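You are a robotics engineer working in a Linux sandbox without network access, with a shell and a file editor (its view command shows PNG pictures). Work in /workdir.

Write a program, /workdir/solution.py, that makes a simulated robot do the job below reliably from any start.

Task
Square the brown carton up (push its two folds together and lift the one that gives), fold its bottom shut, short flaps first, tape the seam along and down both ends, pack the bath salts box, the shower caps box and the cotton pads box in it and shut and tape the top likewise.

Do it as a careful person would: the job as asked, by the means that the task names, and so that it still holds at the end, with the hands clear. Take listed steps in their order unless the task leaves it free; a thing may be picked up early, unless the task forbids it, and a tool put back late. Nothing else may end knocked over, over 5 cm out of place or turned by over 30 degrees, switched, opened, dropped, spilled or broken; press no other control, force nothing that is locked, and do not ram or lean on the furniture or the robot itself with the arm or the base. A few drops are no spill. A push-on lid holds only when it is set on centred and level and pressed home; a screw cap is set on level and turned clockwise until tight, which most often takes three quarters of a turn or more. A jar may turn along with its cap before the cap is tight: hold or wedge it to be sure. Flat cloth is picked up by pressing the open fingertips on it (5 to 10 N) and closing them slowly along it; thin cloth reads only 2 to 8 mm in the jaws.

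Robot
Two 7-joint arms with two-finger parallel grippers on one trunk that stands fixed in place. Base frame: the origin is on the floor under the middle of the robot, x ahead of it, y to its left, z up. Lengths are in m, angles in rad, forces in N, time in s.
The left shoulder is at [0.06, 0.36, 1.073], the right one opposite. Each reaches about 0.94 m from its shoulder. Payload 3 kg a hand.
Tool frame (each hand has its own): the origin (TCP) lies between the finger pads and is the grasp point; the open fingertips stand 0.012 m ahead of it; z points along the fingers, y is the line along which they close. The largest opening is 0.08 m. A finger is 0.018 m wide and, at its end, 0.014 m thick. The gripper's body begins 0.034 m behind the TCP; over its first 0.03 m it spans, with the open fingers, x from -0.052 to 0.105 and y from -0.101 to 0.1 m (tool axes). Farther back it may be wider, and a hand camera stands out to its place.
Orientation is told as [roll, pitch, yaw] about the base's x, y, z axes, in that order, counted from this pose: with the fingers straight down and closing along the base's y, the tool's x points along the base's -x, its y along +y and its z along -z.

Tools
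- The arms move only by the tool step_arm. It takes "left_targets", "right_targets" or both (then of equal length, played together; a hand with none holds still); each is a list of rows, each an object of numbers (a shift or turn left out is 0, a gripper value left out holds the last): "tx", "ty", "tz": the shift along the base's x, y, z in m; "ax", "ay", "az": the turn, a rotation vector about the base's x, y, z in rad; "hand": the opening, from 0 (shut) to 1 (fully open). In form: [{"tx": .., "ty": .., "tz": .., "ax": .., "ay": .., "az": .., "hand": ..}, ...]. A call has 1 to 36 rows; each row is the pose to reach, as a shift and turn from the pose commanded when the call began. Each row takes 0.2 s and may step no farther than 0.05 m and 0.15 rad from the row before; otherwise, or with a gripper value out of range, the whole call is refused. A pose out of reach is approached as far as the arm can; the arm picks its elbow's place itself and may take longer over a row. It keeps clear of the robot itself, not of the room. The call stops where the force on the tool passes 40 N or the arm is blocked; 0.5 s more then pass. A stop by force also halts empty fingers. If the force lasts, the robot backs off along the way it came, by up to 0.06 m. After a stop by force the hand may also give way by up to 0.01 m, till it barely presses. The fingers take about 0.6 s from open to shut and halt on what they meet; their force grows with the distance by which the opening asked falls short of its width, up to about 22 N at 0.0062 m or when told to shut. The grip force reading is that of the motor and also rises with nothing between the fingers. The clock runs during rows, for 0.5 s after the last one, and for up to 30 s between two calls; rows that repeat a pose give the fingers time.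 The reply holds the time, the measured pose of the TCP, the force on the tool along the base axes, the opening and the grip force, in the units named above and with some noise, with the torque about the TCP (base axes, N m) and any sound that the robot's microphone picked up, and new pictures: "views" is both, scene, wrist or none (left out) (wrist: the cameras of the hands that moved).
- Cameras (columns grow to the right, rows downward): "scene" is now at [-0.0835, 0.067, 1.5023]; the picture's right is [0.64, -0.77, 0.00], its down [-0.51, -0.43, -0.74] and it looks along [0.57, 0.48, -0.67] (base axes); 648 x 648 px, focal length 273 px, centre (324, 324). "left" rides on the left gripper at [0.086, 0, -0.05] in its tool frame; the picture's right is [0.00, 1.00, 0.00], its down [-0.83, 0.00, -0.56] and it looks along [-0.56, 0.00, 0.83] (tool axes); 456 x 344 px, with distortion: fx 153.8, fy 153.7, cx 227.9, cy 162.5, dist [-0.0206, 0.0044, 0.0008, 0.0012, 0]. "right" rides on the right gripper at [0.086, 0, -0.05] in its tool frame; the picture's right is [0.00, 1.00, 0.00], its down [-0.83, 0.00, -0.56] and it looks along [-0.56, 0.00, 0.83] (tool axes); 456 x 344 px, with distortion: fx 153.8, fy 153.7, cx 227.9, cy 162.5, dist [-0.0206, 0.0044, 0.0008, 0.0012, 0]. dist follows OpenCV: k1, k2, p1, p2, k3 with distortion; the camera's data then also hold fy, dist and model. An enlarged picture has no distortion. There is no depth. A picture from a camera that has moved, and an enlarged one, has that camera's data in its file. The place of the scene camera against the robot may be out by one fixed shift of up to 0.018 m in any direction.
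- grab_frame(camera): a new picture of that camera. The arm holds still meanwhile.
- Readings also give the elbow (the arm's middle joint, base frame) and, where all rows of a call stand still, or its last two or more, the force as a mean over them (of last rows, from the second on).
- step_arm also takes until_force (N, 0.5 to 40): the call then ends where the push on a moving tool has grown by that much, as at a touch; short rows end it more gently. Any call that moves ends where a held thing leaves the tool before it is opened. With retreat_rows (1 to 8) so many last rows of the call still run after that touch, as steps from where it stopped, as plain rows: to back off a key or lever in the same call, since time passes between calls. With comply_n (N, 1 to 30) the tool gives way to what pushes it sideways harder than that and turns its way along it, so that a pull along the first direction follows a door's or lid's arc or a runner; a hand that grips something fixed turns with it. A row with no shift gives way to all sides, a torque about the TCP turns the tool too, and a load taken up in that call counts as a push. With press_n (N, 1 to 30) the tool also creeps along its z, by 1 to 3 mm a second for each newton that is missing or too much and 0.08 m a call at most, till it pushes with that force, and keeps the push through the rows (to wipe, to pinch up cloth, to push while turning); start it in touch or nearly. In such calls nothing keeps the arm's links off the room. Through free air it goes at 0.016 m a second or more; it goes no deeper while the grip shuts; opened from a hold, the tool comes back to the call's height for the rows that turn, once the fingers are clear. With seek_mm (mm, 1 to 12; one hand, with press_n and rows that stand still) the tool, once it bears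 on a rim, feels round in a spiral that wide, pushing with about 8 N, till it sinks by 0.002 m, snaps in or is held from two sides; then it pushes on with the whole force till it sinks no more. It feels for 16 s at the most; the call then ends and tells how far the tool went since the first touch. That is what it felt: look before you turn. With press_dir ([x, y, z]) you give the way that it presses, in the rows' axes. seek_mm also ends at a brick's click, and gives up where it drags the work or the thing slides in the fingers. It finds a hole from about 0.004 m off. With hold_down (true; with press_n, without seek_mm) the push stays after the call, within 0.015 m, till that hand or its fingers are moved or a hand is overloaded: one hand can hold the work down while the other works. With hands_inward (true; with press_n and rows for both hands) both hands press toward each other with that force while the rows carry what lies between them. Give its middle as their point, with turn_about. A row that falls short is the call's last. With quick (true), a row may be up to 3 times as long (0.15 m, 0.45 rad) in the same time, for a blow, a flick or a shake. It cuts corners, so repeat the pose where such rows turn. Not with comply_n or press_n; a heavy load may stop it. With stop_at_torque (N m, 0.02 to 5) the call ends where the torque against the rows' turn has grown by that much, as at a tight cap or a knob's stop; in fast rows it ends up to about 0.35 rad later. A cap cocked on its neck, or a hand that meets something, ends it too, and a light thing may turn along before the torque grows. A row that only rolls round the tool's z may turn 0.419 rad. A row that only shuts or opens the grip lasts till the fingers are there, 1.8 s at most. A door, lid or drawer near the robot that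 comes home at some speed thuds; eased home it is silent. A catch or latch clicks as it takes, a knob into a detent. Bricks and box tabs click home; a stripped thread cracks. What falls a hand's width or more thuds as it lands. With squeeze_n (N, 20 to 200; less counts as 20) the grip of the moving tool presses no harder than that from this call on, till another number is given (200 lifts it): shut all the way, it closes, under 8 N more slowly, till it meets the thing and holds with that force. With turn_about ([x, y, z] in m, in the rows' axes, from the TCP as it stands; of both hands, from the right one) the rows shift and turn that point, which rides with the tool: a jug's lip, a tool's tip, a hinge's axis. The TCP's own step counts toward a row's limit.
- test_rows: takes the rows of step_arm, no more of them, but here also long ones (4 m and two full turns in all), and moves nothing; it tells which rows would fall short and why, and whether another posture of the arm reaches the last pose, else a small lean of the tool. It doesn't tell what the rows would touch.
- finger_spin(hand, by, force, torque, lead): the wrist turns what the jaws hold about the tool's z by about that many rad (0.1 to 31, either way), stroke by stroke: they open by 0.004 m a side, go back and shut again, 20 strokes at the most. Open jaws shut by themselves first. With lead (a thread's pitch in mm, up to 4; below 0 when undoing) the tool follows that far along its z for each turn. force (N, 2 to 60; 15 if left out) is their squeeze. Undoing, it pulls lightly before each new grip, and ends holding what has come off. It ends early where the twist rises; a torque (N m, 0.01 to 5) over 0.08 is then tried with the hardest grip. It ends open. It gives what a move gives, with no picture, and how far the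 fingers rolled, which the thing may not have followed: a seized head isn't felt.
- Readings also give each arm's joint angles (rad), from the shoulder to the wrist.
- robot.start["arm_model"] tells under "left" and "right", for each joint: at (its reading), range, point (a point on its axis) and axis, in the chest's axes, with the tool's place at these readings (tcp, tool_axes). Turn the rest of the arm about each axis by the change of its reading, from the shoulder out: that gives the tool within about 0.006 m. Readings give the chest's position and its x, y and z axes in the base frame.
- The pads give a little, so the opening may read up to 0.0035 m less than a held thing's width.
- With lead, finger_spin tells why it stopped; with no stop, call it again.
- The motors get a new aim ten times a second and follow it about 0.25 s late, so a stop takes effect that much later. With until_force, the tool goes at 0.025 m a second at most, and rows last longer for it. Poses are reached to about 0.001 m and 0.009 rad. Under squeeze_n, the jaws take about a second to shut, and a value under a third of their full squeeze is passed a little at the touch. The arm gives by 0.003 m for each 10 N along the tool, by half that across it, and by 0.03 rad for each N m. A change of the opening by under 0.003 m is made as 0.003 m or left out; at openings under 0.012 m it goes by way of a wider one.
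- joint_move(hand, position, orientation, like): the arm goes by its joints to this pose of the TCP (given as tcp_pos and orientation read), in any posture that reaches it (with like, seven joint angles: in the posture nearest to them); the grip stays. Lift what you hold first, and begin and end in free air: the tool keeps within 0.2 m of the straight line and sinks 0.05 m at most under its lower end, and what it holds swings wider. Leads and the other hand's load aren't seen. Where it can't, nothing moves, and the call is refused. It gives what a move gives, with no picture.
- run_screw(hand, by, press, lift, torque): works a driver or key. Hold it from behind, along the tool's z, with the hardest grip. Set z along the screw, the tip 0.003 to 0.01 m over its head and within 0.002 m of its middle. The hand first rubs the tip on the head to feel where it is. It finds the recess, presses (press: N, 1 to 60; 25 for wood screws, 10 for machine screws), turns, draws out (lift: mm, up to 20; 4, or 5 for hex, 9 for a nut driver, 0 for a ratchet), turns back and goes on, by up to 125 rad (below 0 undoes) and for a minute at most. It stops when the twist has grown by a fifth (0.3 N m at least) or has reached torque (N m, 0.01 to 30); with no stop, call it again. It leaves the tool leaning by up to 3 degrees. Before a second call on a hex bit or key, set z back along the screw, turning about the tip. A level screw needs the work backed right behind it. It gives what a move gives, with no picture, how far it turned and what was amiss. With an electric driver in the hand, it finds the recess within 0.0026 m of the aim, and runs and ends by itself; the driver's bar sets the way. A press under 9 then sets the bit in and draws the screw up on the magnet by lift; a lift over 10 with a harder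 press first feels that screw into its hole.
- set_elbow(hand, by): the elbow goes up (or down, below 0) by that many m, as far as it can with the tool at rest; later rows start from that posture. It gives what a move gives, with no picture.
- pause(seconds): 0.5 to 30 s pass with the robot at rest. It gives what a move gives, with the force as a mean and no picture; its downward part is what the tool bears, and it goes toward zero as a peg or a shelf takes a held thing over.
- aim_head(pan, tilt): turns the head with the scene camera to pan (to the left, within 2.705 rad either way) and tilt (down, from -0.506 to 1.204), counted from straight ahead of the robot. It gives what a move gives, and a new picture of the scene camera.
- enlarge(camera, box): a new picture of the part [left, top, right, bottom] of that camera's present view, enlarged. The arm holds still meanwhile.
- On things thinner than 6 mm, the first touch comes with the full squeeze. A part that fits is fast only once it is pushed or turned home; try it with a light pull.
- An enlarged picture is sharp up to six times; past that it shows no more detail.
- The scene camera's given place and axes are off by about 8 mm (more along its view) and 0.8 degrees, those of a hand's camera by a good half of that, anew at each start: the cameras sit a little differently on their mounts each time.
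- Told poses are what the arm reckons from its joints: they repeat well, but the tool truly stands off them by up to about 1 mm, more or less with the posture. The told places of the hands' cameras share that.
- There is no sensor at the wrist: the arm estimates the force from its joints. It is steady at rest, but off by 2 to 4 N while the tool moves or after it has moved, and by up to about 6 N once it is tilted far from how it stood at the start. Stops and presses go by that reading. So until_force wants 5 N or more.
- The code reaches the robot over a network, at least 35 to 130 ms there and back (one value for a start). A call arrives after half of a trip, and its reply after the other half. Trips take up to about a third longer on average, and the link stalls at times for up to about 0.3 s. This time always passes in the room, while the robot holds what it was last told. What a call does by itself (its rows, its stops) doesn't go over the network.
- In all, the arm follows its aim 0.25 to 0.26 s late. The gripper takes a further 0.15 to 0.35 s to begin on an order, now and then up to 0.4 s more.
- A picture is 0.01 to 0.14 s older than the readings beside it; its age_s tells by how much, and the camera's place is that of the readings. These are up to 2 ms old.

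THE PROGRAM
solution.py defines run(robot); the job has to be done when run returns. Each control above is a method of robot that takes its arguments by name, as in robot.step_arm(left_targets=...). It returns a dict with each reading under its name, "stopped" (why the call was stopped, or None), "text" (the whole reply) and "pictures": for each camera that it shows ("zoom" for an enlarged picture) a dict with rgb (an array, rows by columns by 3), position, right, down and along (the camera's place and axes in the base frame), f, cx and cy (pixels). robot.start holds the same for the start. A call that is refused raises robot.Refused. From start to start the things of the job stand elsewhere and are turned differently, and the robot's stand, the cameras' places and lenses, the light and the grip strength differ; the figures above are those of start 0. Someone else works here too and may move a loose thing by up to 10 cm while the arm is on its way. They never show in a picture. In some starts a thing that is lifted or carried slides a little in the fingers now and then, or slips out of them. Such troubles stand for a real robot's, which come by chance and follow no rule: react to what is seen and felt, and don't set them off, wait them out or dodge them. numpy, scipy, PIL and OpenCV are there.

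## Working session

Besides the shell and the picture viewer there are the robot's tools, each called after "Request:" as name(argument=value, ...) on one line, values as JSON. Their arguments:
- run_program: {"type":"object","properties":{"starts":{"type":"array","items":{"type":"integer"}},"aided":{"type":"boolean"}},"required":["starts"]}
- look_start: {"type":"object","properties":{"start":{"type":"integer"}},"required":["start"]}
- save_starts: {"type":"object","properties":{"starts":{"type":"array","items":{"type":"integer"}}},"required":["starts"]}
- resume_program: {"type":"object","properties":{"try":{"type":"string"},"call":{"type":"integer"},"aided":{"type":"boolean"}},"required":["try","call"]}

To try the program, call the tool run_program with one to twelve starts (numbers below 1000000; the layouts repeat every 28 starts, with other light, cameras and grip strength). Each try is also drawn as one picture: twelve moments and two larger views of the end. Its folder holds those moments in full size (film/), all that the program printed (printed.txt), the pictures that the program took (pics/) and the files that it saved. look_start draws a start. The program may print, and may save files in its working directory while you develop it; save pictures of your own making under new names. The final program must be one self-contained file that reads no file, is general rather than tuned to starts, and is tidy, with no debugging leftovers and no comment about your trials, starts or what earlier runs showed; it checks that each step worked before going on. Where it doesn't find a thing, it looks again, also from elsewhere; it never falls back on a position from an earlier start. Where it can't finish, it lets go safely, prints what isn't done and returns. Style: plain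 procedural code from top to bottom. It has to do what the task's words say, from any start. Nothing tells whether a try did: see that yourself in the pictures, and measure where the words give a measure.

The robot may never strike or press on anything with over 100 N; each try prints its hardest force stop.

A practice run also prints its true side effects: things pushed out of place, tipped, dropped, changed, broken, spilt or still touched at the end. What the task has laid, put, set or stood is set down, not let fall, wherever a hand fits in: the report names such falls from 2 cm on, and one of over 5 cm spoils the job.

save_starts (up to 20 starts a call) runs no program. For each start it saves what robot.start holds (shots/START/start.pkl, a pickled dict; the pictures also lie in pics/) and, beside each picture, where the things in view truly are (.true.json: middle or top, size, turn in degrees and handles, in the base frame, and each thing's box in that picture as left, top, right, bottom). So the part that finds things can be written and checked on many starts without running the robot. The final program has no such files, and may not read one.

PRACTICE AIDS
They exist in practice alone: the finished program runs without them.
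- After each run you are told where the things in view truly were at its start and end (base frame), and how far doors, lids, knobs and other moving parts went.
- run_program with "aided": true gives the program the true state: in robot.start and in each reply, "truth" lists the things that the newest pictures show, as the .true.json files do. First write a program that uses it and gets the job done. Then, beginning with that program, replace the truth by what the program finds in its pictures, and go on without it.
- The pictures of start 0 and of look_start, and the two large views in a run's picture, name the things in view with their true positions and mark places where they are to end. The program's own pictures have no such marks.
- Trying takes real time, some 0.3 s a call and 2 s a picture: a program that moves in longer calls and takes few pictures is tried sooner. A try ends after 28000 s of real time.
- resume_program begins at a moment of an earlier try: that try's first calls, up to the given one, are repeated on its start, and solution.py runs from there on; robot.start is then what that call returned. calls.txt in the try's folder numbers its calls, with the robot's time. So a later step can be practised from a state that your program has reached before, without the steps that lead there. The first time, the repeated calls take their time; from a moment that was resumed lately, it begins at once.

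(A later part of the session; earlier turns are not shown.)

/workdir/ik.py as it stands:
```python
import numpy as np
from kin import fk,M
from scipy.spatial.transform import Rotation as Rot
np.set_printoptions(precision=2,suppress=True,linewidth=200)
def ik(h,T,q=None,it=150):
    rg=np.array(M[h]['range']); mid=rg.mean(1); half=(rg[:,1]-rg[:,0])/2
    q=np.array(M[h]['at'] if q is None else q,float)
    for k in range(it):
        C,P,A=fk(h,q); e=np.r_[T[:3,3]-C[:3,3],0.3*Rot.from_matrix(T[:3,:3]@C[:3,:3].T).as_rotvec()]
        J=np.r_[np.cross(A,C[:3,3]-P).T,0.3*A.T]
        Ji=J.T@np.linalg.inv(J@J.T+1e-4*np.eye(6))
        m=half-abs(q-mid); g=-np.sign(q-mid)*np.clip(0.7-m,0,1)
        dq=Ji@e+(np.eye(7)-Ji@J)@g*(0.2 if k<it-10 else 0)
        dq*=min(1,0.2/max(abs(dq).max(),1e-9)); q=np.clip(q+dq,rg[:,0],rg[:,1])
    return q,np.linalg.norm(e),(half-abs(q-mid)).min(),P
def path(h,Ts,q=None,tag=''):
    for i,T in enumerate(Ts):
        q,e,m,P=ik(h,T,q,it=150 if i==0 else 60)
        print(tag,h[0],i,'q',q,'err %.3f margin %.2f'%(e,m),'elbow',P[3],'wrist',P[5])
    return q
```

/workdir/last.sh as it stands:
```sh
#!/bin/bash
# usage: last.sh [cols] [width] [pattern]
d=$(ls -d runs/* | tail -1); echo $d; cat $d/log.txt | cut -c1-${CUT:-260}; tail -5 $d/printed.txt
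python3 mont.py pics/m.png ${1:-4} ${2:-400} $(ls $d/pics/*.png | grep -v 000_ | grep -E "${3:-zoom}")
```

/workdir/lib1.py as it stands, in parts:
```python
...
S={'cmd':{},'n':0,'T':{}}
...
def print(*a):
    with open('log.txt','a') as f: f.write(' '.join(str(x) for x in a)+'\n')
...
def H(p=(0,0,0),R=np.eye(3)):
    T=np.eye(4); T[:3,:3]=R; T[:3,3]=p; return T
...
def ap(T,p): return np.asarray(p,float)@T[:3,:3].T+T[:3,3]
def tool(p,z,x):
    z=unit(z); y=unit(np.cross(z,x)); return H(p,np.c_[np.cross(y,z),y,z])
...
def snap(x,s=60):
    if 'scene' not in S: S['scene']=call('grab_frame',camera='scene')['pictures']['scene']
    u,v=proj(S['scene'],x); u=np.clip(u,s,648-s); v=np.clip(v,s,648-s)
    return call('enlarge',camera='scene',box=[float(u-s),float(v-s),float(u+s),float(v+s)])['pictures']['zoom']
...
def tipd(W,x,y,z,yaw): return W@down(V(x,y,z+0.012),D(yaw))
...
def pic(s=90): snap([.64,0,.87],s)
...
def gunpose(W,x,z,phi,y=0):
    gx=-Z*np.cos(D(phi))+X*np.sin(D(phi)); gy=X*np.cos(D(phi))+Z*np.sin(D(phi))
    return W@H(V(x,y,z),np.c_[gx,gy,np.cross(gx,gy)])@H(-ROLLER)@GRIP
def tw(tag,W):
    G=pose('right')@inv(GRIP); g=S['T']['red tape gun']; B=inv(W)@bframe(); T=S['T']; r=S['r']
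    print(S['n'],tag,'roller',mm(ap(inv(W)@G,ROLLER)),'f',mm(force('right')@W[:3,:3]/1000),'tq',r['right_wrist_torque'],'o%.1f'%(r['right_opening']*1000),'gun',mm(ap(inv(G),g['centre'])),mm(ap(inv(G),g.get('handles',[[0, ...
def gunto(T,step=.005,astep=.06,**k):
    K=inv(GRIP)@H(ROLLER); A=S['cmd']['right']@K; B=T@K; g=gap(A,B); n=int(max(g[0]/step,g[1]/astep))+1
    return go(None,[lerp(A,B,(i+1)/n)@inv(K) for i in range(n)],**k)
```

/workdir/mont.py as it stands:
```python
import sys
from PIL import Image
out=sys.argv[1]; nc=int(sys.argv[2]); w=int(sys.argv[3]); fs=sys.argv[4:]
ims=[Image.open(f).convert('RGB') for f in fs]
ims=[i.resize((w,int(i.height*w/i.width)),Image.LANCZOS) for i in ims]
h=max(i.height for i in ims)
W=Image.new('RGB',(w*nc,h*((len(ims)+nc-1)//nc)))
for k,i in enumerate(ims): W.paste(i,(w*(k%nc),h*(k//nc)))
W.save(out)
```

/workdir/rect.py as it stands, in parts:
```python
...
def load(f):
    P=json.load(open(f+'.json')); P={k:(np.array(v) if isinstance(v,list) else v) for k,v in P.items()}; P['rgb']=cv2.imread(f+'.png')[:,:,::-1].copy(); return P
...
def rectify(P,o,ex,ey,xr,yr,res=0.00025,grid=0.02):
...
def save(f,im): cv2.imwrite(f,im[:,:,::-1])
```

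View /workdir/pics/m.png

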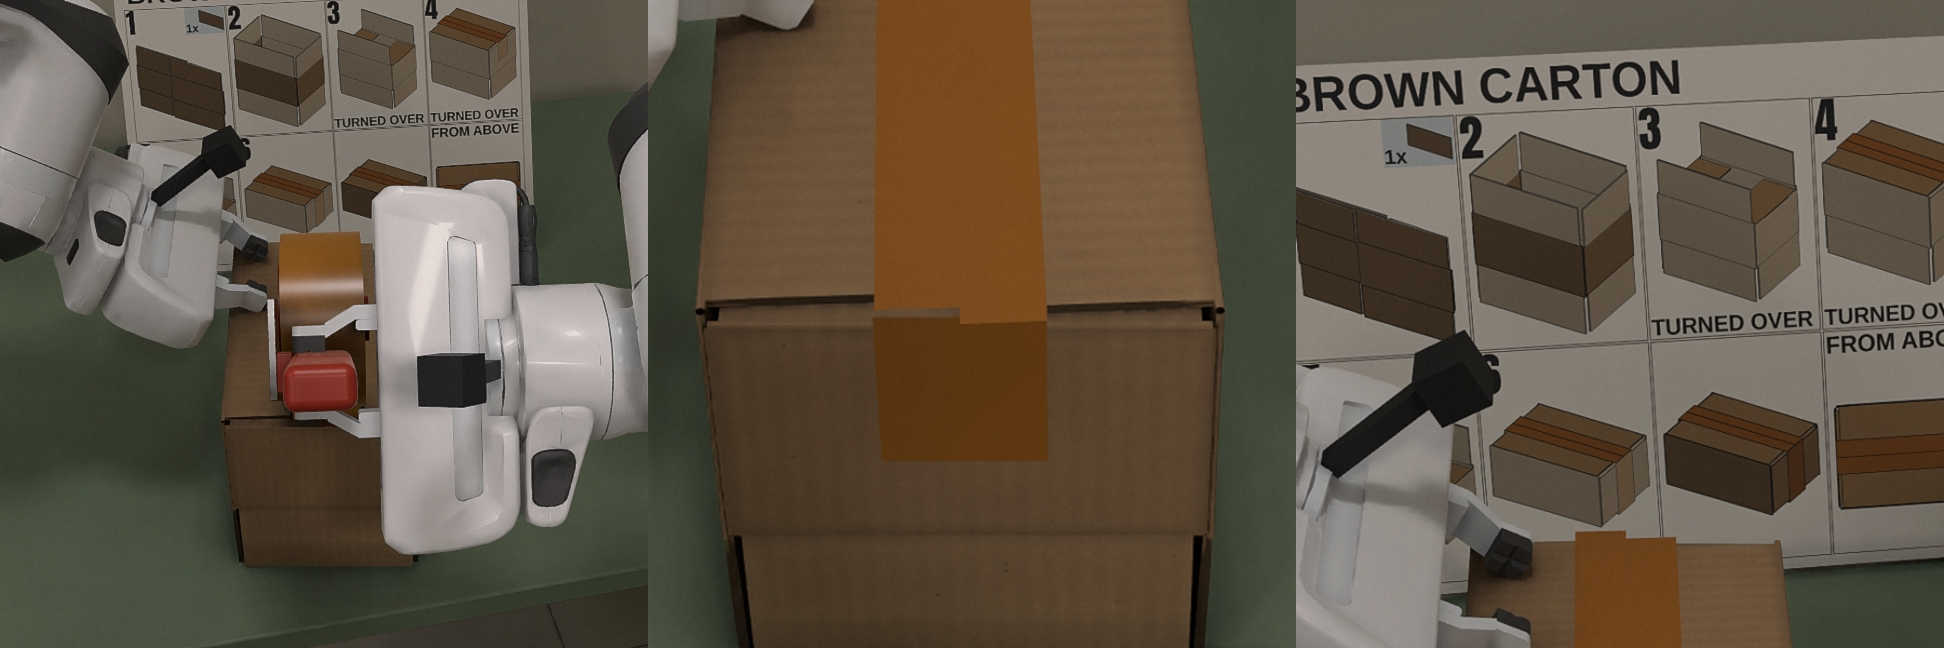

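```bash
cd /workdir; cut -c1-140 runs/028_start14/log.txt | head -32; sed -n 100,112p runs/028_start14/calls.txt;  cut -c1-140 runs/024_start14/log.txt | head -12
```

```text
3 behind roller (134,0,114) f (4,-3,-6) tq [0.23, -0.1, 0.65] o21.8 gun (2,1,-1) (-91,-15,0)  B (0,-1,119) y0 [90, 90] Lf (-3,1,24)
4 in-6 roller (116,0,113) f (6,-4,-7) tq [0.41, -0.3, 0.63] o21.8 gun (2,2,0) (-91,-16,1)  B (0,-1,119) y0 [90, 90] Lf (-3,1,24)
5 in-13 roller (113,-1,113) f (8,-2,-5) tq [0.33, -0.75, 0.46] o22.2 gun (2,2,0) (-91,-17,1)  B (0,-1,119) y0 [90, 90] Lf (-4,1,24)
6 z-45 roller (112,-1,122) f (8,-2,-7) tq [0.48, -0.62, 0.5] o22.2 gun (2,3,0) (-91,-17,0)  B (0,-1,119) y0 [90, 90] Lf (-4,1,24)
7 z-30 roller (112,-1,139) f (8,-2,-7) tq [0.39, -0.73, 0.42] o22.2 gun (1,3,0) (-92,-17,0)  B (0,-1,119) y0 [90, 90] Lf (-4,1,24)
8 z-12 roller (112,-1,156) f (8,-3,-5) tq [0.16, -0.76, 0.42] o22.2 gun (2,2,0) (-91,-17,0)  B (0,-1,119) y0 [90, 90] Lf (-3,1,24)
9 c roller (115,0,171) f (4,-3,-7) tq [0.37, -0.07, 0.5] o21.8 gun (3,2,0) (-91,-16,0)  B (0,-1,119) y0 [90, 90] Lf (-3,1,24)
10 c roller (108,0,181) f (5,-2,-5) tq [0.2, -0.1, 0.7] o21.8 gun (2,1,-1) (-91,-16,0)  B (0,-1,119) y0 [90, 90] Lf (-3,1,24)
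   [11 step_arm] heard: rip
11 c roller (98,0,182) f (6,-2,1) tq [0.35, 0.16, 0.79] o21.8 gun (2,1,0) (-91,-16,1)  B (0,-1,119) y0 [90, 90] Lf (-3,1,23)
12 x90 roller (87,0,182) f (8,-3,4) tq [0.19, 0.45, 0.81] o21.8 gun (2,2,0) (-91,-15,0)  B (0,-1,119) y0 [90, 90] Lf (-3,1,23)
   [13 step_arm] heard: rip
13 x75 roller (72,0,182) f (5,-2,2) tq [0.32, 0.38, 0.57] o22.2 gun (3,1,0) (-91,-16,0)  B (0,-1,119) y0 [90, 90] Lf (-2,1,23)
   [14 step_arm] heard: rip
14 x60 roller (57,0,182) f (6,-3,3) tq [0.28, 0.46, 0.62] o22.2 gun (2,1,0) (-91,-15,0)  B (0,-1,119) y0 [90, 90] Lf (-3,1,23)
15 lift roller (57,1,182) f (5,-3,4) tq [0.25, 0.54, 0.55] o22.2 gun (3,1,0) (-92,-15,-1)  B (0,0,119) y0 [90, 90] Lf (0,-1,0)
   [20 step_arm] heard: rip
20 x45 roller (42,1,181) f (5,-2,3) tq [0.35, 0.32, 0.56] o22.2 gun (3,1,0) (-91,-15,0)  B (0,0,119) y0 [90, 90] Lf (-1,2,1)
   [21 step_arm] heard: rip
21 x30 roller (27,1,181) f (6,-5,4) tq [0.31, 0.46, 0.6] o22.2 gun (3,0,1) (-91,-15,0)  B (0,0,119) y0 [90, 90] Lf (-1,2,1)
   [22 step_arm] heard: rip
22 x0 roller (-3,0,181) f (5,-3,2) tq [0.37, 0.39, 0.47] o22.2 gun (3,1,0) (-91,-15,-1)  B (0,0,119) y0 [90, 90] Lf (-2,2,1)
   [23 step_arm] heard: rip
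23 x-30 roller (-33,0,181) f (5,-2,2) tq [0.43, 0.44, 0.45] o22.2 gun (2,1,0) (-92,-15,0)  B (0,0,119) y0 [90, 90] Lf (-1,2,0)
100 170.0 s step_arm
101 177.9 s step_arm
102 182.0 s step_arm
103 182.1 s enlarge
104 182.2 s grab_frame
105 182.2 s enlarge
106 185.4 s step_arm
107 187.3 s step_arm
108 188.7 s step_arm
109 189.7 s step_arm
110 190.8 s step_arm
111 192.2 s step_arm
112 193.7 s step_arm
   [2 step_arm] left hand out of reach, approached as far as the arm can: row 12 (row 12: the arm is stretched; short by 0.005 m and 0.035 r
   OFF left [0.027 0.154]
HALT reach
2 halt B(617,1,850) y0 t0|w92.8 b:89,89,53,53 t:0,-,0,1|L(666,-167,962) f(-1,0,0) o80 R(772,-289,1020) f(4,-2,-7) o21
[0.574, 1.229, 0.553, 0.447, -0.51, 1.518, -0.614] [-0.031, 0.864, -0.269, 1.328, 1.62, 1.859, 1.119]
```

```bash
cd /workdir && cat lib1.py > solution.py; cat >> solution.py <<'E'
def main():
    zt=.731; Ht=.169; pic(); W=H([.617,-.001,zt]); R=.0125; E=.109; phi=-10
    S['cmd']['left']=tipd(W,-.07,0,Ht-.011,0)
    gunto(gunpose(W,E+.025,Ht-.04,phi),step=.02)
    for d in (-.009,-.012,-.015,-.018,-.021,-.024,-.027,-.03):
        gunto(gunpose(W,E+R+d,Ht-.04,phi),step=.004,hold=3); tw('in%d'%(d*1000),W)
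    for z in (-.035,-.03,-.025,-.02,-.015,-.01):
        gunto(gunpose(W,E+R-.03,Ht+z,phi),step=.005,hold=0); tw('z%d'%(z*1000),W)
    gunto(gunpose(W,.125,Ht-.01,phi),step=.005,hold=2); tw('out',W)
    gunto(gunpose(W,.125,Ht+.02,phi),step=.005,hold=2); tw('up',W)
    gunto(gunpose(W,.09,Ht+.02,10),step=.005,hold=2); tw('over',W)
    for z in (.016,.015,.014,.013,.012,.011,.01):
        gunto(gunpose(W,.09,Ht+z,10),step=.005,hold=3); tw('z%d'%(z*1000),W)
E
python3 dry.py 028_start14 106 2>/dev/null | tail -8
```

```text
dry ok 28 calls
```

Request:
resume_program(try="028_start14", call=106, aided=true)

```text
start 14: the program ran to its end; ended at 220 s after 27 calls; force stops 0; side effects: supply carton back bottom is still touched; supply carton front bottom is still touched; tape gun is still touched; picture: runs/033_start14/film.png
truly, at the start (base frame, m): brown carton middle [0.659, -0.011, 0.733], turned -91.0 degrees; bath salts box middle [0.495, 0.181, 0.756], turned -110.0 degrees; brown carton inside top [0.617, -0.01, 0.805], turned -91.0 degrees; shower caps box middle [0.786, 0.263, 0.747], turned 165.0 degrees; cotton pads box middle [0.651, 0.192, 0.758], turned 157.0 degrees; brown carton back bottom flap middle [0.574, -0.15, 0.742], turned to 0.0 degrees (shut 90.0, open 0.0); brown carton back wall middle [0.658, -0.151, 0.742], turned to 178.0 degrees (shut 90.0, open 0.0); brown carton back top flap middle [0.741, -0.152, 0.742], turned to 0.0 degrees (shut 90.0, open 0.0); brown carton front bottom flap middle [0.575, -0.01, 0.733], turned to 0.0 degrees (shut 90.0, open 0.0); brown carton left bottom flap middle [0.579, 0.025, 0.739], turned to 0.0 degrees (shut 90.0, open 0.0); brown carton left wall middle [0.659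, 0.024, 0.739], turned to 2.0 degrees (shut 90.0, open 0.0); brown carton front top flap middle [0.743, -0.012, 0.733], turned to 0.0 degrees (shut 90.0, open 0.0); brown carton left top flap middle [0.739, 0.024, 0.739], turned to 0.0 degrees (shut 90.0, open 0.0); red tape gun middle [0.761, -0.449, 0.76], turned 25.0 degrees
truly, at the end (base frame, m): brown carton middle [0.614, -0.074, 0.85], turned 0.0 degrees; bath salts box middle [0.498, 0.521, 0.756], turned 180.0 degrees; brown carton inside top [0.615, -0.002, 0.892], turned 0.0 degrees; shower caps box middle [0.699, 0.52, 0.747], turned -180.0 degrees; cotton pads box middle [0.601, 0.52, 0.758], turned -180.0 degrees; brown carton left bottom flap middle [0.547, -0.003, 0.895], turned to 90.0 degrees (shut 90.0, open 0.0); red tape gun middle [0.738, -0.001, 1.06], turned 0.0 degrees; brown carton left wall middle [0.511, -0.001, 0.85], turned to 87.3 degrees (shut 90.0, open 0.0); brown carton front bottom flap middle [0.614, -0.038, 0.898], turned to 90.3 degrees (shut 90.0, open 0.0); brown carton back bottom flap middle [0.621, 0.034, 0.898], turned to 90.3 degrees (shut 90.0, open 0.0); brown carton back wall middle [0.621, 0.07, 0.85], turned to 92.7 degrees (shut 90.0, open 0.0); brown carton right bottom flap middle [0.689, -0.001, 0.895], turned to 90.0 degrees (shut 90.0, open 0.0); brown carton left top flap middle [0.511, -0.001, 0.77], turned to 0.0 degrees (shut 90.0, open 0.0); brown carton front top flap middle [0.614, -0.073, 0.767], turned to 1.7 degrees (shut 90.0, open 0.0); brown carton back top flap middle [0.621, 0.07, 0.767], turned to 0.2 degrees (shut 90.0, open 0.0); brown carton right wall middle [0.725, -0.002, 0.85], turned to 87.3 degrees (shut 90.0, open 0.0)
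truly, parts that move: brown carton back bottom flap turns from 90 (shut) to 0 (open) degrees: 0 at the start, 0 to 90.3 on the way, 90.3 at the end; brown carton back wall turns from 90 (shut) to 0 (open) degrees: 178 at the start, 92.7 to 178 on the way, 92.7 at the end; brown carton back top flap turns from 90 (shut) to 0 (open) degrees: 0 at the start, 0 to 0.2 on the way, 0.2 at the end; brown carton front bottom flap turns from 90 (shut) to 0 (open) degrees: 0 at the start, 0 to 90.3 on the way, 90.3 at the end; brown carton left bottom flap turns from 90 (shut) to 0 (open) degrees: 0 at the start, 0 to 90 on the way, 90 at the end; brown carton left wall turns from 90 (shut) to 0 (open) degrees: 2 at the start, 2 to 87.3 on the way, 87.3 at the end; brown carton front top flap turns from 90 (shut) to 0 (open) degrees: 0 at the start, 0 to 1.8 on the way, 1.7 at the end; brown carton left top flap turns from 90 (shut) to 0 (open) degrees: 0 at the start, 0 to 0 on the way, 0 at the end
```

```bash
cd /workdir && CUT=130 ./last.sh 3 648
```

```text
runs/033_start14
4 in-9 roller (116,0,129) f (8,-2,-5) tq [0.19, -0.6, 0.49] o21.8 gun (2,1,0) (-92,-16,1)  B (0,-1,119) y0 [90, 90] Lf (-4,1,24)
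5 in-12 roller (114,0,128) f (8,-3,-4) tq [0.22, -0.62, 0.54] o22.2 gun (2,2,0) (-91,-17,1)  B (0,-1,119) y0 [90, 90] Lf (-4,1,24)
   [6 step_arm] heard: rip
6 in-15 roller (111,-1,128) f (9,-3,-7) tq [0.45, -0.69, 0.55] o22.2 gun (2,3,0) (-91,-18,1)  B (0,-1,119) y0 [90, 90] Lf (-4,1,24
7 in-18 roller (108,0,128) f (8,-3,-7) tq [0.4, -0.75, 0.5] o22.6 gun (1,4,0) (-91,-19,1)  B (0,-1,119) y0 [90, 90] Lf (-4,1,24)
8 in-21 roller (105,0,128) f (8,-3,-6) tq [0.33, -0.74, 0.46] o23.0 gun (1,4,0) (-91,-19,1)  B (0,-1,119) y0 [90, 90] Lf (-4,1,24)
9 in-24 roller (102,-1,128) f (9,-3,-5) tq [0.2, -0.75, 0.6] o23.4 gun (1,5,-1) (-91,-21,0)  B (0,-1,119) y0 [90, 90] Lf (-4,1,24)
10 in-27 roller (100,0,128) f (8,-4,-5) tq [0.25, -0.79, 0.53] o23.8 gun (1,5,0) (-90,-21,1)  B (0,-1,119) y0 [90, 90] Lf (-4,1,24
11 in-30 roller (97,-1,128) f (10,-3,-5) tq [0.29, -0.8, 0.56] o24.2 gun (1,6,0) (-90,-22,0)  B (0,-1,119) y0 [90, 90] Lf (-4,1,24
12 z-35 roller (97,0,133) f (9,-3,-5) tq [0.2, -0.68, 0.32] o24.2 gun (1,6,0) (-90,-22,0)  B (0,-1,119) y0 [90, 90] Lf (-4,1,24)
13 z-30 roller (96,0,138) f (8,-4,-7) tq [0.25, -0.64, 0.27] o24.2 gun (1,6,0) (-90,-22,0)  B (0,-1,119) y0 [90, 90] Lf (-4,1,24)
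   [14 step_arm] heard: rip
14 z-25 roller (96,-1,142) f (8,-4,-7) tq [0.11, -0.72, 0.26] o24.2 gun (1,5,0) (-90,-23,0)  B (0,-1,119) y0 [90, 90] Lf (-3,1,23)
15 z-20 roller (96,0,148) f (7,-3,-6) tq [0.18, -0.59, 0.27] o24.2 gun (1,6,0) (-89,-22,0)  B (0,-1,119) y0 [90, 90] Lf (-4,1,24)
16 z-15 roller (96,0,153) f (8,-3,-8) tq [0.35, -0.63, 0.44] o24.2 gun (1,5,0) (-90,-23,0)  B (0,-1,119) y0 [90, 90] Lf (-4,1,24)
17 z-10 roller (96,-1,157) f (8,-3,-6) tq [0.15, -0.72, 0.37] o24.2 gun (1,6,0) (-90,-22,0)  B (0,-1,119) y0 [90, 90] Lf (-4,1,24)
18 out roller (125,0,159) f (3,-3,-6) tq [0.07, -0.03, 0.42] o21.8 gun (5,1,-1) (-89,-15,0)  B (0,-1,119) y0 [90, 90] Lf (-3,1,24)
19 up roller (125,0,189) f (4,-4,-6) tq [0.22, -0.02, 0.6] o21.8 gun (5,1,0) (-89,-16,0)  B (0,-1,119) y0 [90, 90] Lf (-3,1,24)
20 over roller (89,0,189) f (5,-4,-5) tq [0.24, -0.03, 0.64] o21.8 gun (5,1,0) (-89,-17,0)  B (0,-1,119) y0 [90, 90] Lf (-3,1,24)
21 z16 roller (89,-1,185) f (4,-2,-5) tq [0.18, -0.06, 0.55] o21.8 gun (5,2,0) (-89,-16,0)  B (0,-1,119) y0 [90, 90] Lf (-3,1,24)
22 z15 roller (89,-1,184) f (3,-2,-5) tq [0.19, -0.04, 0.48] o21.8 gun (4,1,0) (-89,-16,0)  B (0,-1,119) y0 [90, 90] Lf (-3,1,24)
23 z14 roller (89,-1,183) f (4,-3,-6) tq [0.26, -0.02, 0.53] o21.8 gun (5,1,0) (-89,-16,0)  B (0,-1,119) y0 [90, 90] Lf (-3,1,24)
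24 z13 roller (89,-1,183) f (3,-3,-6) tq [0.26, -0.05, 0.49] o21.8 gun (4,1,0) (-89,-16,0)  B (0,-1,119) y0 [90, 90] Lf (-3,1,24)
   [25 step_arm] heard: rip
25 z12 roller (89,-1,183) f (5,-3,0) tq [0.18, -0.1, 0.58] o21.8 gun (5,2,0) (-89,-16,0)  B (0,-1,119) y0 [90, 90] Lf (-3,1,23)
26 z11 roller (89,-1,183) f (4,-2,2) tq [0.13, -0.09, 0.52] o21.8 gun (5,1,0) (-89,-16,0)  B (0,-1,119) y0 [90, 90] Lf (-3,1,23)
27 z10 roller (89,-1,183) f (5,-2,4) tq [0.13, 0.02, 0.59] o21.8 gun (5,2,0) (-89,-16,0)  B (0,-1,119) y0 [90, 90] Lf (-3,1,23)
```

```bash
cd /workdir
cat lib1.py > solution.py; cat >> solution.py <<'E'
def main():
    zt=.731; Ht=.169; pic(); W=H([.617,-.001,zt]); R=.0125; E=.109
    S['cmd']['left']=H(-Z*.012)@W@tool([.05,.045,Ht+.008],[0,-.87,-.5],Z)@H(-Z*.012)
    def look(): snap(ap(W,[-.11,0,Ht-.01]),35)
    gunto(gunpose(W,-.124,Ht-.035,75),step=.005); tw('off',W)
    gunto(gunpose(W,-.125,Ht-.035,40),step=.005); tw('40',W)
    gunto(gunpose(W,-.125,Ht-.035,33),step=.005); tw('33',W)
    for z in (-.04,-.045,-.05,-.055,-.06,-.065,-.07,-.075,-.08,-.085,-.09,-.095,-.1):
        r=gunto(gunpose(W,-.125,Ht+z,33),step=.006); tw('c',W)
        if 'snap' in r['text']: break
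    gunto(gunpose(W,-.128,Ht-.04,80),step=.005); tw('again',W)
    gunto(gunpose(W,-.113,Ht-.04,80),step=.005); tw('press',W)
    for x in np.arange(-.13,-.2,-.01):
        r=gunto(gunpose(W,x,Ht-.04,60),step=.011); tw('c',W)
        if 'snap' in r['text']: break
    look()
E
python3 dry.py 032_start14 151 2>/dev/null | tail -3
```

```text
call 27 right margin 0.14 row 0 [ 0.506 -0.119  0.145  2.897  2.193  1.368 -0.745] [0.292 0.003 0.983]
call 28 right margin 0.12 row 0 [ 0.522 -0.139  0.152  2.92   2.217  1.366 -0.75 ] [0.282 0.003 0.983]
dry ok 30 calls
```

Request:
resume_program(try="032_start14", call=151, aided=true)

```text
start 14: the program ran to its end; ended at 266 s after 29 calls; force stops 0; side effects: supply carton back bottom is still touched; tape gun is still touched; picture: runs/034_start14/film.png
truly, at the start (base frame, m): brown carton middle [0.659, -0.011, 0.733], turned -91.0 degrees; bath salts box middle [0.495, 0.181, 0.756], turned -110.0 degrees; brown carton inside top [0.617, -0.01, 0.805], turned -91.0 degrees; shower caps box middle [0.786, 0.263, 0.747], turned 165.0 degrees; cotton pads box middle [0.651, 0.192, 0.758], turned 157.0 degrees; brown carton back bottom flap middle [0.574, -0.15, 0.742], turned to 0.0 degrees (shut 90.0, open 0.0); brown carton back wall middle [0.658, -0.151, 0.742], turned to 178.0 degrees (shut 90.0, open 0.0); brown carton back top flap middle [0.741, -0.152, 0.742], turned to 0.0 degrees (shut 90.0, open 0.0); brown carton front bottom flap middle [0.575, -0.01, 0.733], turned to 0.0 degrees (shut 90.0, open 0.0); brown carton left bottom flap middle [0.579, 0.025, 0.739], turned to 0.0 degrees (shut 90.0, open 0.0); brown carton left wall middle [0.659, 0.024, 0.739], turned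 to 2.0 degrees (shut 90.0, open 0.0); brown carton front top flap middle [0.743, -0.012, 0.733], turned to 0.0 degrees (shut 90.0, open 0.0); brown carton left top flap middle [0.739, 0.024, 0.739], turned to 0.0 degrees (shut 90.0, open 0.0); red tape gun middle [0.761, -0.449, 0.76], turned 25.0 degrees
truly, at the end (base frame, m): brown carton middle [0.64, -0.075, 0.85], turned 3.0 degrees; bath salts box middle [0.498, 0.521, 0.756], turned 180.0 degrees; brown carton inside top [0.636, -0.004, 0.892], turned 3.0 degrees; shower caps box middle [0.699, 0.52, 0.747], turned -180.0 degrees; cotton pads box middle [0.601, 0.52, 0.758], turned -180.0 degrees; brown carton back bottom flap middle [0.641, 0.033, 0.898], turned to 90.3 degrees (shut 90.0, open 0.0); red tape gun middle [0.323, -0.002, 0.98], turned -1.0 degrees; brown carton right bottom flap middle [0.711, 0.001, 0.895], turned to 90.1 degrees (shut 90.0, open 0.0); brown carton back wall middle [0.639, 0.068, 0.85], turned to 92.7 degrees (shut 90.0, open 0.0); brown carton front bottom flap middle [0.638, -0.04, 0.898], turned to 90.3 degrees (shut 90.0, open 0.0); brown carton right wall middle [0.746, 0.002, 0.85], turned to 87.3 degrees (shut 90.0, open 0.0); brown carton left bottom flap middle [0.568, -0.008, 0.895], turned to 90.1 degrees (shut 90.0, open 0.0); brown carton back top flap middle [0.639, 0.068, 0.766], turned to 0.6 degrees (shut 90.0, open 0.0); brown carton left wall middle [0.533, -0.009, 0.85], turned to 87.3 degrees (shut 90.0, open 0.0); brown carton left top flap middle [0.533, -0.009, 0.77], turned to 0.0 degrees (shut 90.0, open 0.0); leaflet middle [0.995, -0.017, 0.864], turned -86.0 degrees
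truly, parts that move: brown carton back bottom flap turns from 90 (shut) to 0 (open) degrees: 0 at the start, 0 to 90.3 on the way, 90.3 at the end; brown carton back wall turns from 90 (shut) to 0 (open) degrees: 178 at the start, 92.7 to 178 on the way, 92.7 at the end; brown carton back top flap turns from 90 (shut) to 0 (open) degrees: 0 at the start, 0 to 0.8 on the way, 0.6 at the end; brown carton front bottom flap turns from 90 (shut) to 0 (open) degrees: 0 at the start, 0 to 90.3 on the way, 90.3 at the end; brown carton left bottom flap turns from 90 (shut) to 0 (open) degrees: 0 at the start, 0 to 90.1 on the way, 90.1 at the end; brown carton left wall turns from 90 (shut) to 0 (open) degrees: 2 at the start, 2 to 87.3 on the way, 87.3 at the end; brown carton front top flap turns from 90 (shut) to 0 (open) degrees: 0 at the start, 0 to 0 on the way, 0 at the end; brown carton left top flap turns from 90 (shut) to 0 (open) degrees: 0 at the start, 0 to 0 on the way, 0 at the end
```

```bash
cd /workdir && CUT=100 ./last.sh 3 648
```

```text
runs/034_start14
3 off roller (-121,-1,136) f (4,-4,-7) tq [0.45, 0.21, 0.46] o23.8 gun (2,-2,0) (-93,-11,-1)  B (0,0
4 40 roller (-120,-1,136) f (5,-3,-6) tq [0.17, 0.18, 0.61] o23.0 gun (2,-1,0) (-92,-12,-1)  B (0,0,
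   [5 step_arm] heard: snap
5 33 roller (-123,-1,134) f (3,-4,-6) tq [0.12, 0.41, 0.5] o22.6 gun (3,0,1) (-92,-13,0)  B (0,0,119
6 c roller (-123,-1,130) f (2,-2,-4) tq [0.05, 0.43, 0.64] o22.6 gun (2,0,0) (-92,-14,-1)  B (0,0,11
7 c roller (-123,-1,124) f (3,-2,-4) tq [0.01, 0.41, 0.75] o22.6 gun (2,0,0) (-92,-13,-1)  B (0,0,11
8 c roller (-123,-1,120) f (1,-2,-5) tq [0.09, 0.47, 0.51] o22.6 gun (2,0,0) (-92,-13,-1)  B (0,0,11
9 c roller (-123,-1,115) f (0,-3,-5) tq [0.1, 0.57, 0.44] o22.6 gun (2,0,0) (-92,-13,-1)  B (0,0,119
10 c roller (-124,0,112) f (-2,-2,0) tq [-0.09, 0.46, 0.54] o22.6 gun (1,-1,1) (-92,-13,-1)  B (0,0,
11 c roller (-125,1,107) f (-5,-2,3) tq [-0.1, 0.5, 0.47] o23.0 gun (1,-1,2) (-92,-12,-2)  B (0,0,11
12 c roller (-126,2,103) f (-8,-1,3) tq [0.15, 0.53, 0.48] o23.4 gun (1,-2,2) (-92,-12,-3)  B (0,0,1
13 c roller (-125,1,97) f (-7,-2,3) tq [0.19, 0.45, 0.57] o23.8 gun (2,-2,2) (-93,-11,-3)  B (5,-2,1
14 c roller (-126,3,94) f (-10,-2,7) tq [0.17, 0.32, 0.66] o23.8 gun (1,-2,2) (-93,-11,-2)  B (6,-2,
15 c roller (-125,3,88) f (-7,-2,3) tq [0.31, 0.3, 0.78] o23.4 gun (2,-1,1) (-93,-10,-2)  B (12,-2,1
16 c roller (-124,3,84) f (-8,-4,4) tq [0.27, 0.17, 0.74] o23.0 gun (1,-2,2) (-93,-12,-1)  B (16,-2,
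17 c roller (-124,3,78) f (-7,-2,2) tq [0.41, 0.22, 0.78] o22.6 gun (1,0,1) (-93,-14,0)  B (18,-2,11
18 c roller (-124,2,73) f (-5,-2,2) tq [0.27, 0.27, 0.96] o22.2 gun (0,1,0) (-94,-16,0)  B (22,-2,11
19 again roller (-126,-1,130) f (5,-2,-6) tq [0.49, 0.14, 0.54] o22.2 gun (0,1,1) (-94,-16,0)  B (22
20 press roller (-110,-1,131) f (3,-2,-6) tq [0.21, 0.05, 0.44] o22.2 gun (0,1,1) (-95,-16,0)  B (22
21 c roller (-126,-2,131) f (6,-3,-7) tq [0.43, 0.1, 0.63] o22.2 gun (0,0,1) (-95,-16,-1)  B (22,-2,
22 c roller (-137,-1,131) f (5,-3,-5) tq [0.33, 0.12, 0.61] o22.2 gun (-1,1,1) (-94,-16,0)  B (22,-2
23 c roller (-147,-1,131) f (5,-2,-6) tq [0.36, 0.18, 0.63] o22.2 gun (0,1,0) (-94,-16,0)  B (22,-2,
24 c roller (-157,-2,131) f (6,-3,-6) tq [0.43, 0.14, 0.71] o22.2 gun (-1,1,1) (-94,-16,-1)  B (22,-
25 c roller (-167,-2,130) f (3,-2,-6) tq [0.35, 0.13, 0.54] o22.2 gun (0,1,1) (-94,-16,-1)  B (22,-2
26 c roller (-177,-1,130) f (5,-3,-6) tq [0.39, 0.18, 0.64] o22.2 gun (0,0,1) (-93,-16,0)  B (22,-2,
27 c roller (-187,-2,130) f (5,-2,-6) tq [0.38, 0.12, 0.81] o22.2 gun (0,1,0) (-94,-15,0)  B (22,-2,
28 c roller (-197,-1,130) f (4,-2,-5) tq [0.22, 0.08, 0.65] o22.2 gun (0,1,0) (-94,-16,0)  B (22,-2,
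```

```bash
cd /workdir
cat rect.py; ls shots/0 shots/0/pics; python3 - <<'E'
import json
t=json.load(open('/workdir/shots/0/pics/000_scene.true.json'))
print(type(t)); 
for x in (t if isinstance(t,list) else t.get('things',t)):
    if 'flap' not in x['name']: print(x)
E
```

```text
import numpy as np, json, cv2
def load(f):
    P=json.load(open(f+'.json')); P={k:(np.array(v) if isinstance(v,list) else v) for k,v in P.items()}; P['rgb']=cv2.imread(f+'.png')[:,:,::-1].copy(); return P
def project(P,x):
    d=np.asarray(x)-P['position']; z=d@P['along']; a=d@P['right']/z; b=d@P['down']/z
    if 'dist' in P:
        k1,k2,p1,p2,k3=P['dist']; r=a*a+b*b; s=1+k1*r+k2*r*r+k3*r**3
        a,b=a*s+2*p1*a*b+p2*(r+2*a*a),b*s+p1*(r+2*b*b)+2*p2*a*b
    return np.stack([P['cx']+P['f']*a,P['cy']+P.get('fy',P['f'])*b],-1)
def rectify(P,o,ex,ey,xr,yr,res=0.00025,grid=0.02):
    xs=np.arange(xr[0],xr[1],res); ys=np.arange(yr[1],yr[0],-res)
    pts=np.array(o)+xs[None,:,None]*np.array(ex)+ys[:,None,None]*np.array(ey)
    uv=project(P,pts).astype(np.float32)-0.5
    im=cv2.remap(P['rgb'],uv[...,0],uv[...,1],cv2.INTER_CUBIC)
    im=(255*(im/255.)**0.6).astype(np.uint8)
    if grid:
        ov=im.copy()
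        for x in np.arange(np.ceil(xr[0]/grid),xr[1]/grid)*grid:
            c=int((x-xr[0])/res); cv2.line(ov,(c,0),(c,im.shape[0]),(255,255,255),1); cv2.putText(im,'%d'%round(x*1000),(c+2,12),0,0.45,(255,255,0),1)
        for y in np.arange(np.ceil(yr[0]/grid),yr[1]/grid)*grid:
            c=int((yr[1]-y)/res); cv2.line(ov,(0,c),(im.shape[1],c),(255,255,255),1); cv2.putText(im,'%d'%round(y*1000),(2,c-2),0,0.45,(255,255,0),1)
        im=cv2.addWeighted(im,0.75,ov,0.25,0)
    return im
def save(f,im): cv2.imwrite(f,im[:,:,::-1])
shots/0:
pics
start.pkl

shots/0/pics:
000_left.json
000_left.png
000_left.true.json
000_right.json
000_right.png
000_right.true.json
000_scene.json
000_scene.png
000_scene.true.json
<class 'dict'>
{'name': 'brown carton', 'centre': [0.63, 0.398, 0.744], 'size': [0.21, 0.096, 0.004], 'yaw': -51.0, 'tilt': 0, 'foot_top_z': [0.743, 0.746]}
{'name': 'bath salts box', 'centre': [0.478, 0.563, 0.768], 'size': [0.085, 0.05, 0.05], 'yaw': 1.0, 'tilt': 0, 'foot_top_z': [0.743, 0.793], 'box': [309, 324, 334, 351]}
{'name': 'brown carton inside', 'top': [0.598, 0.371, 0.816], 'size': [0.198, 0.128], 'yaw': -51.0}
{'name': 'shower caps box', 'centre': [0.319, 0.675, 0.759], 'size': [0.09, 0.052, 0.032], 'yaw': -53.0, 'tilt': 0, 'foot_top_z': [0.743, 0.775], 'box': [258, 339, 284, 356]}
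{'name': 'cotton pads box', 'centre': [0.555, 0.757, 0.77], 'size': [0.08, 0.054, 0.054], 'yaw': 44.0, 'tilt': 0, 'foot_top_z': [0.743, 0.797], 'box': [292, 296, 306, 318]}
{'name': 'brown carton left wall', 'centre': [0.608, 0.425, 0.751], 'moves': 'turns', 'axis': [-0.77, -0.63, 0.0], 'pivot': [0.652, 0.371, 0.751], 'now': 2.0, 'shut_open': [90.0, 0.0], 'box': [351, 331, 390, 348]}
{'name': 'brown carton back wall', 'centre': [0.719, 0.29, 0.753], 'moves': 'turns', 'axis': [-0.77, -0.63, 0.0], 'pivot': [0.786, 0.209, 0.751], 'now': 178.0, 'shut_open': [90.0, 0.0], 'box': [386, 330, 447, 349]}
```

```bash
cd /workdir && cat > /tmp/lay.py <<'E'
import sys; sys.path.insert(0,'/workdir')
from rect import *
ims=[]
for s in range(28):
    P=load(f'/workdir/shots/{s}/pics/000_scene'); t=json.load(open(f'/workdir/shots/{s}/pics/000_scene.true.json'))['things']
    zt=t[0]['foot_top_z'][0]
    im=rectify(P,[0,0,zt],[0,-1,0],[1,0,0],[-.9,.9],[.1,1.2],res=.0037,grid=0)
    def px(x,y): return int((.9-y)/.0037),int((1.2-x)/.0037)
    for sy in (.36,-.36): cv2.circle(im,px(.06,sy),int(.78/.0037),(255,255,0),1)
    cv2.drawMarker(im,px(.62,0),(255,0,0),0,10); cv2.putText(im,str(s),(5,25),0,.9,(255,255,255),2)
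    ims.append(im)
save('/workdir/pics/lay.png',np.vstack([np.hstack(ims[i:i+4]) for i in range(0,28,4)]))
E
python3 /tmp/lay.py
```

```text
(no output)
```

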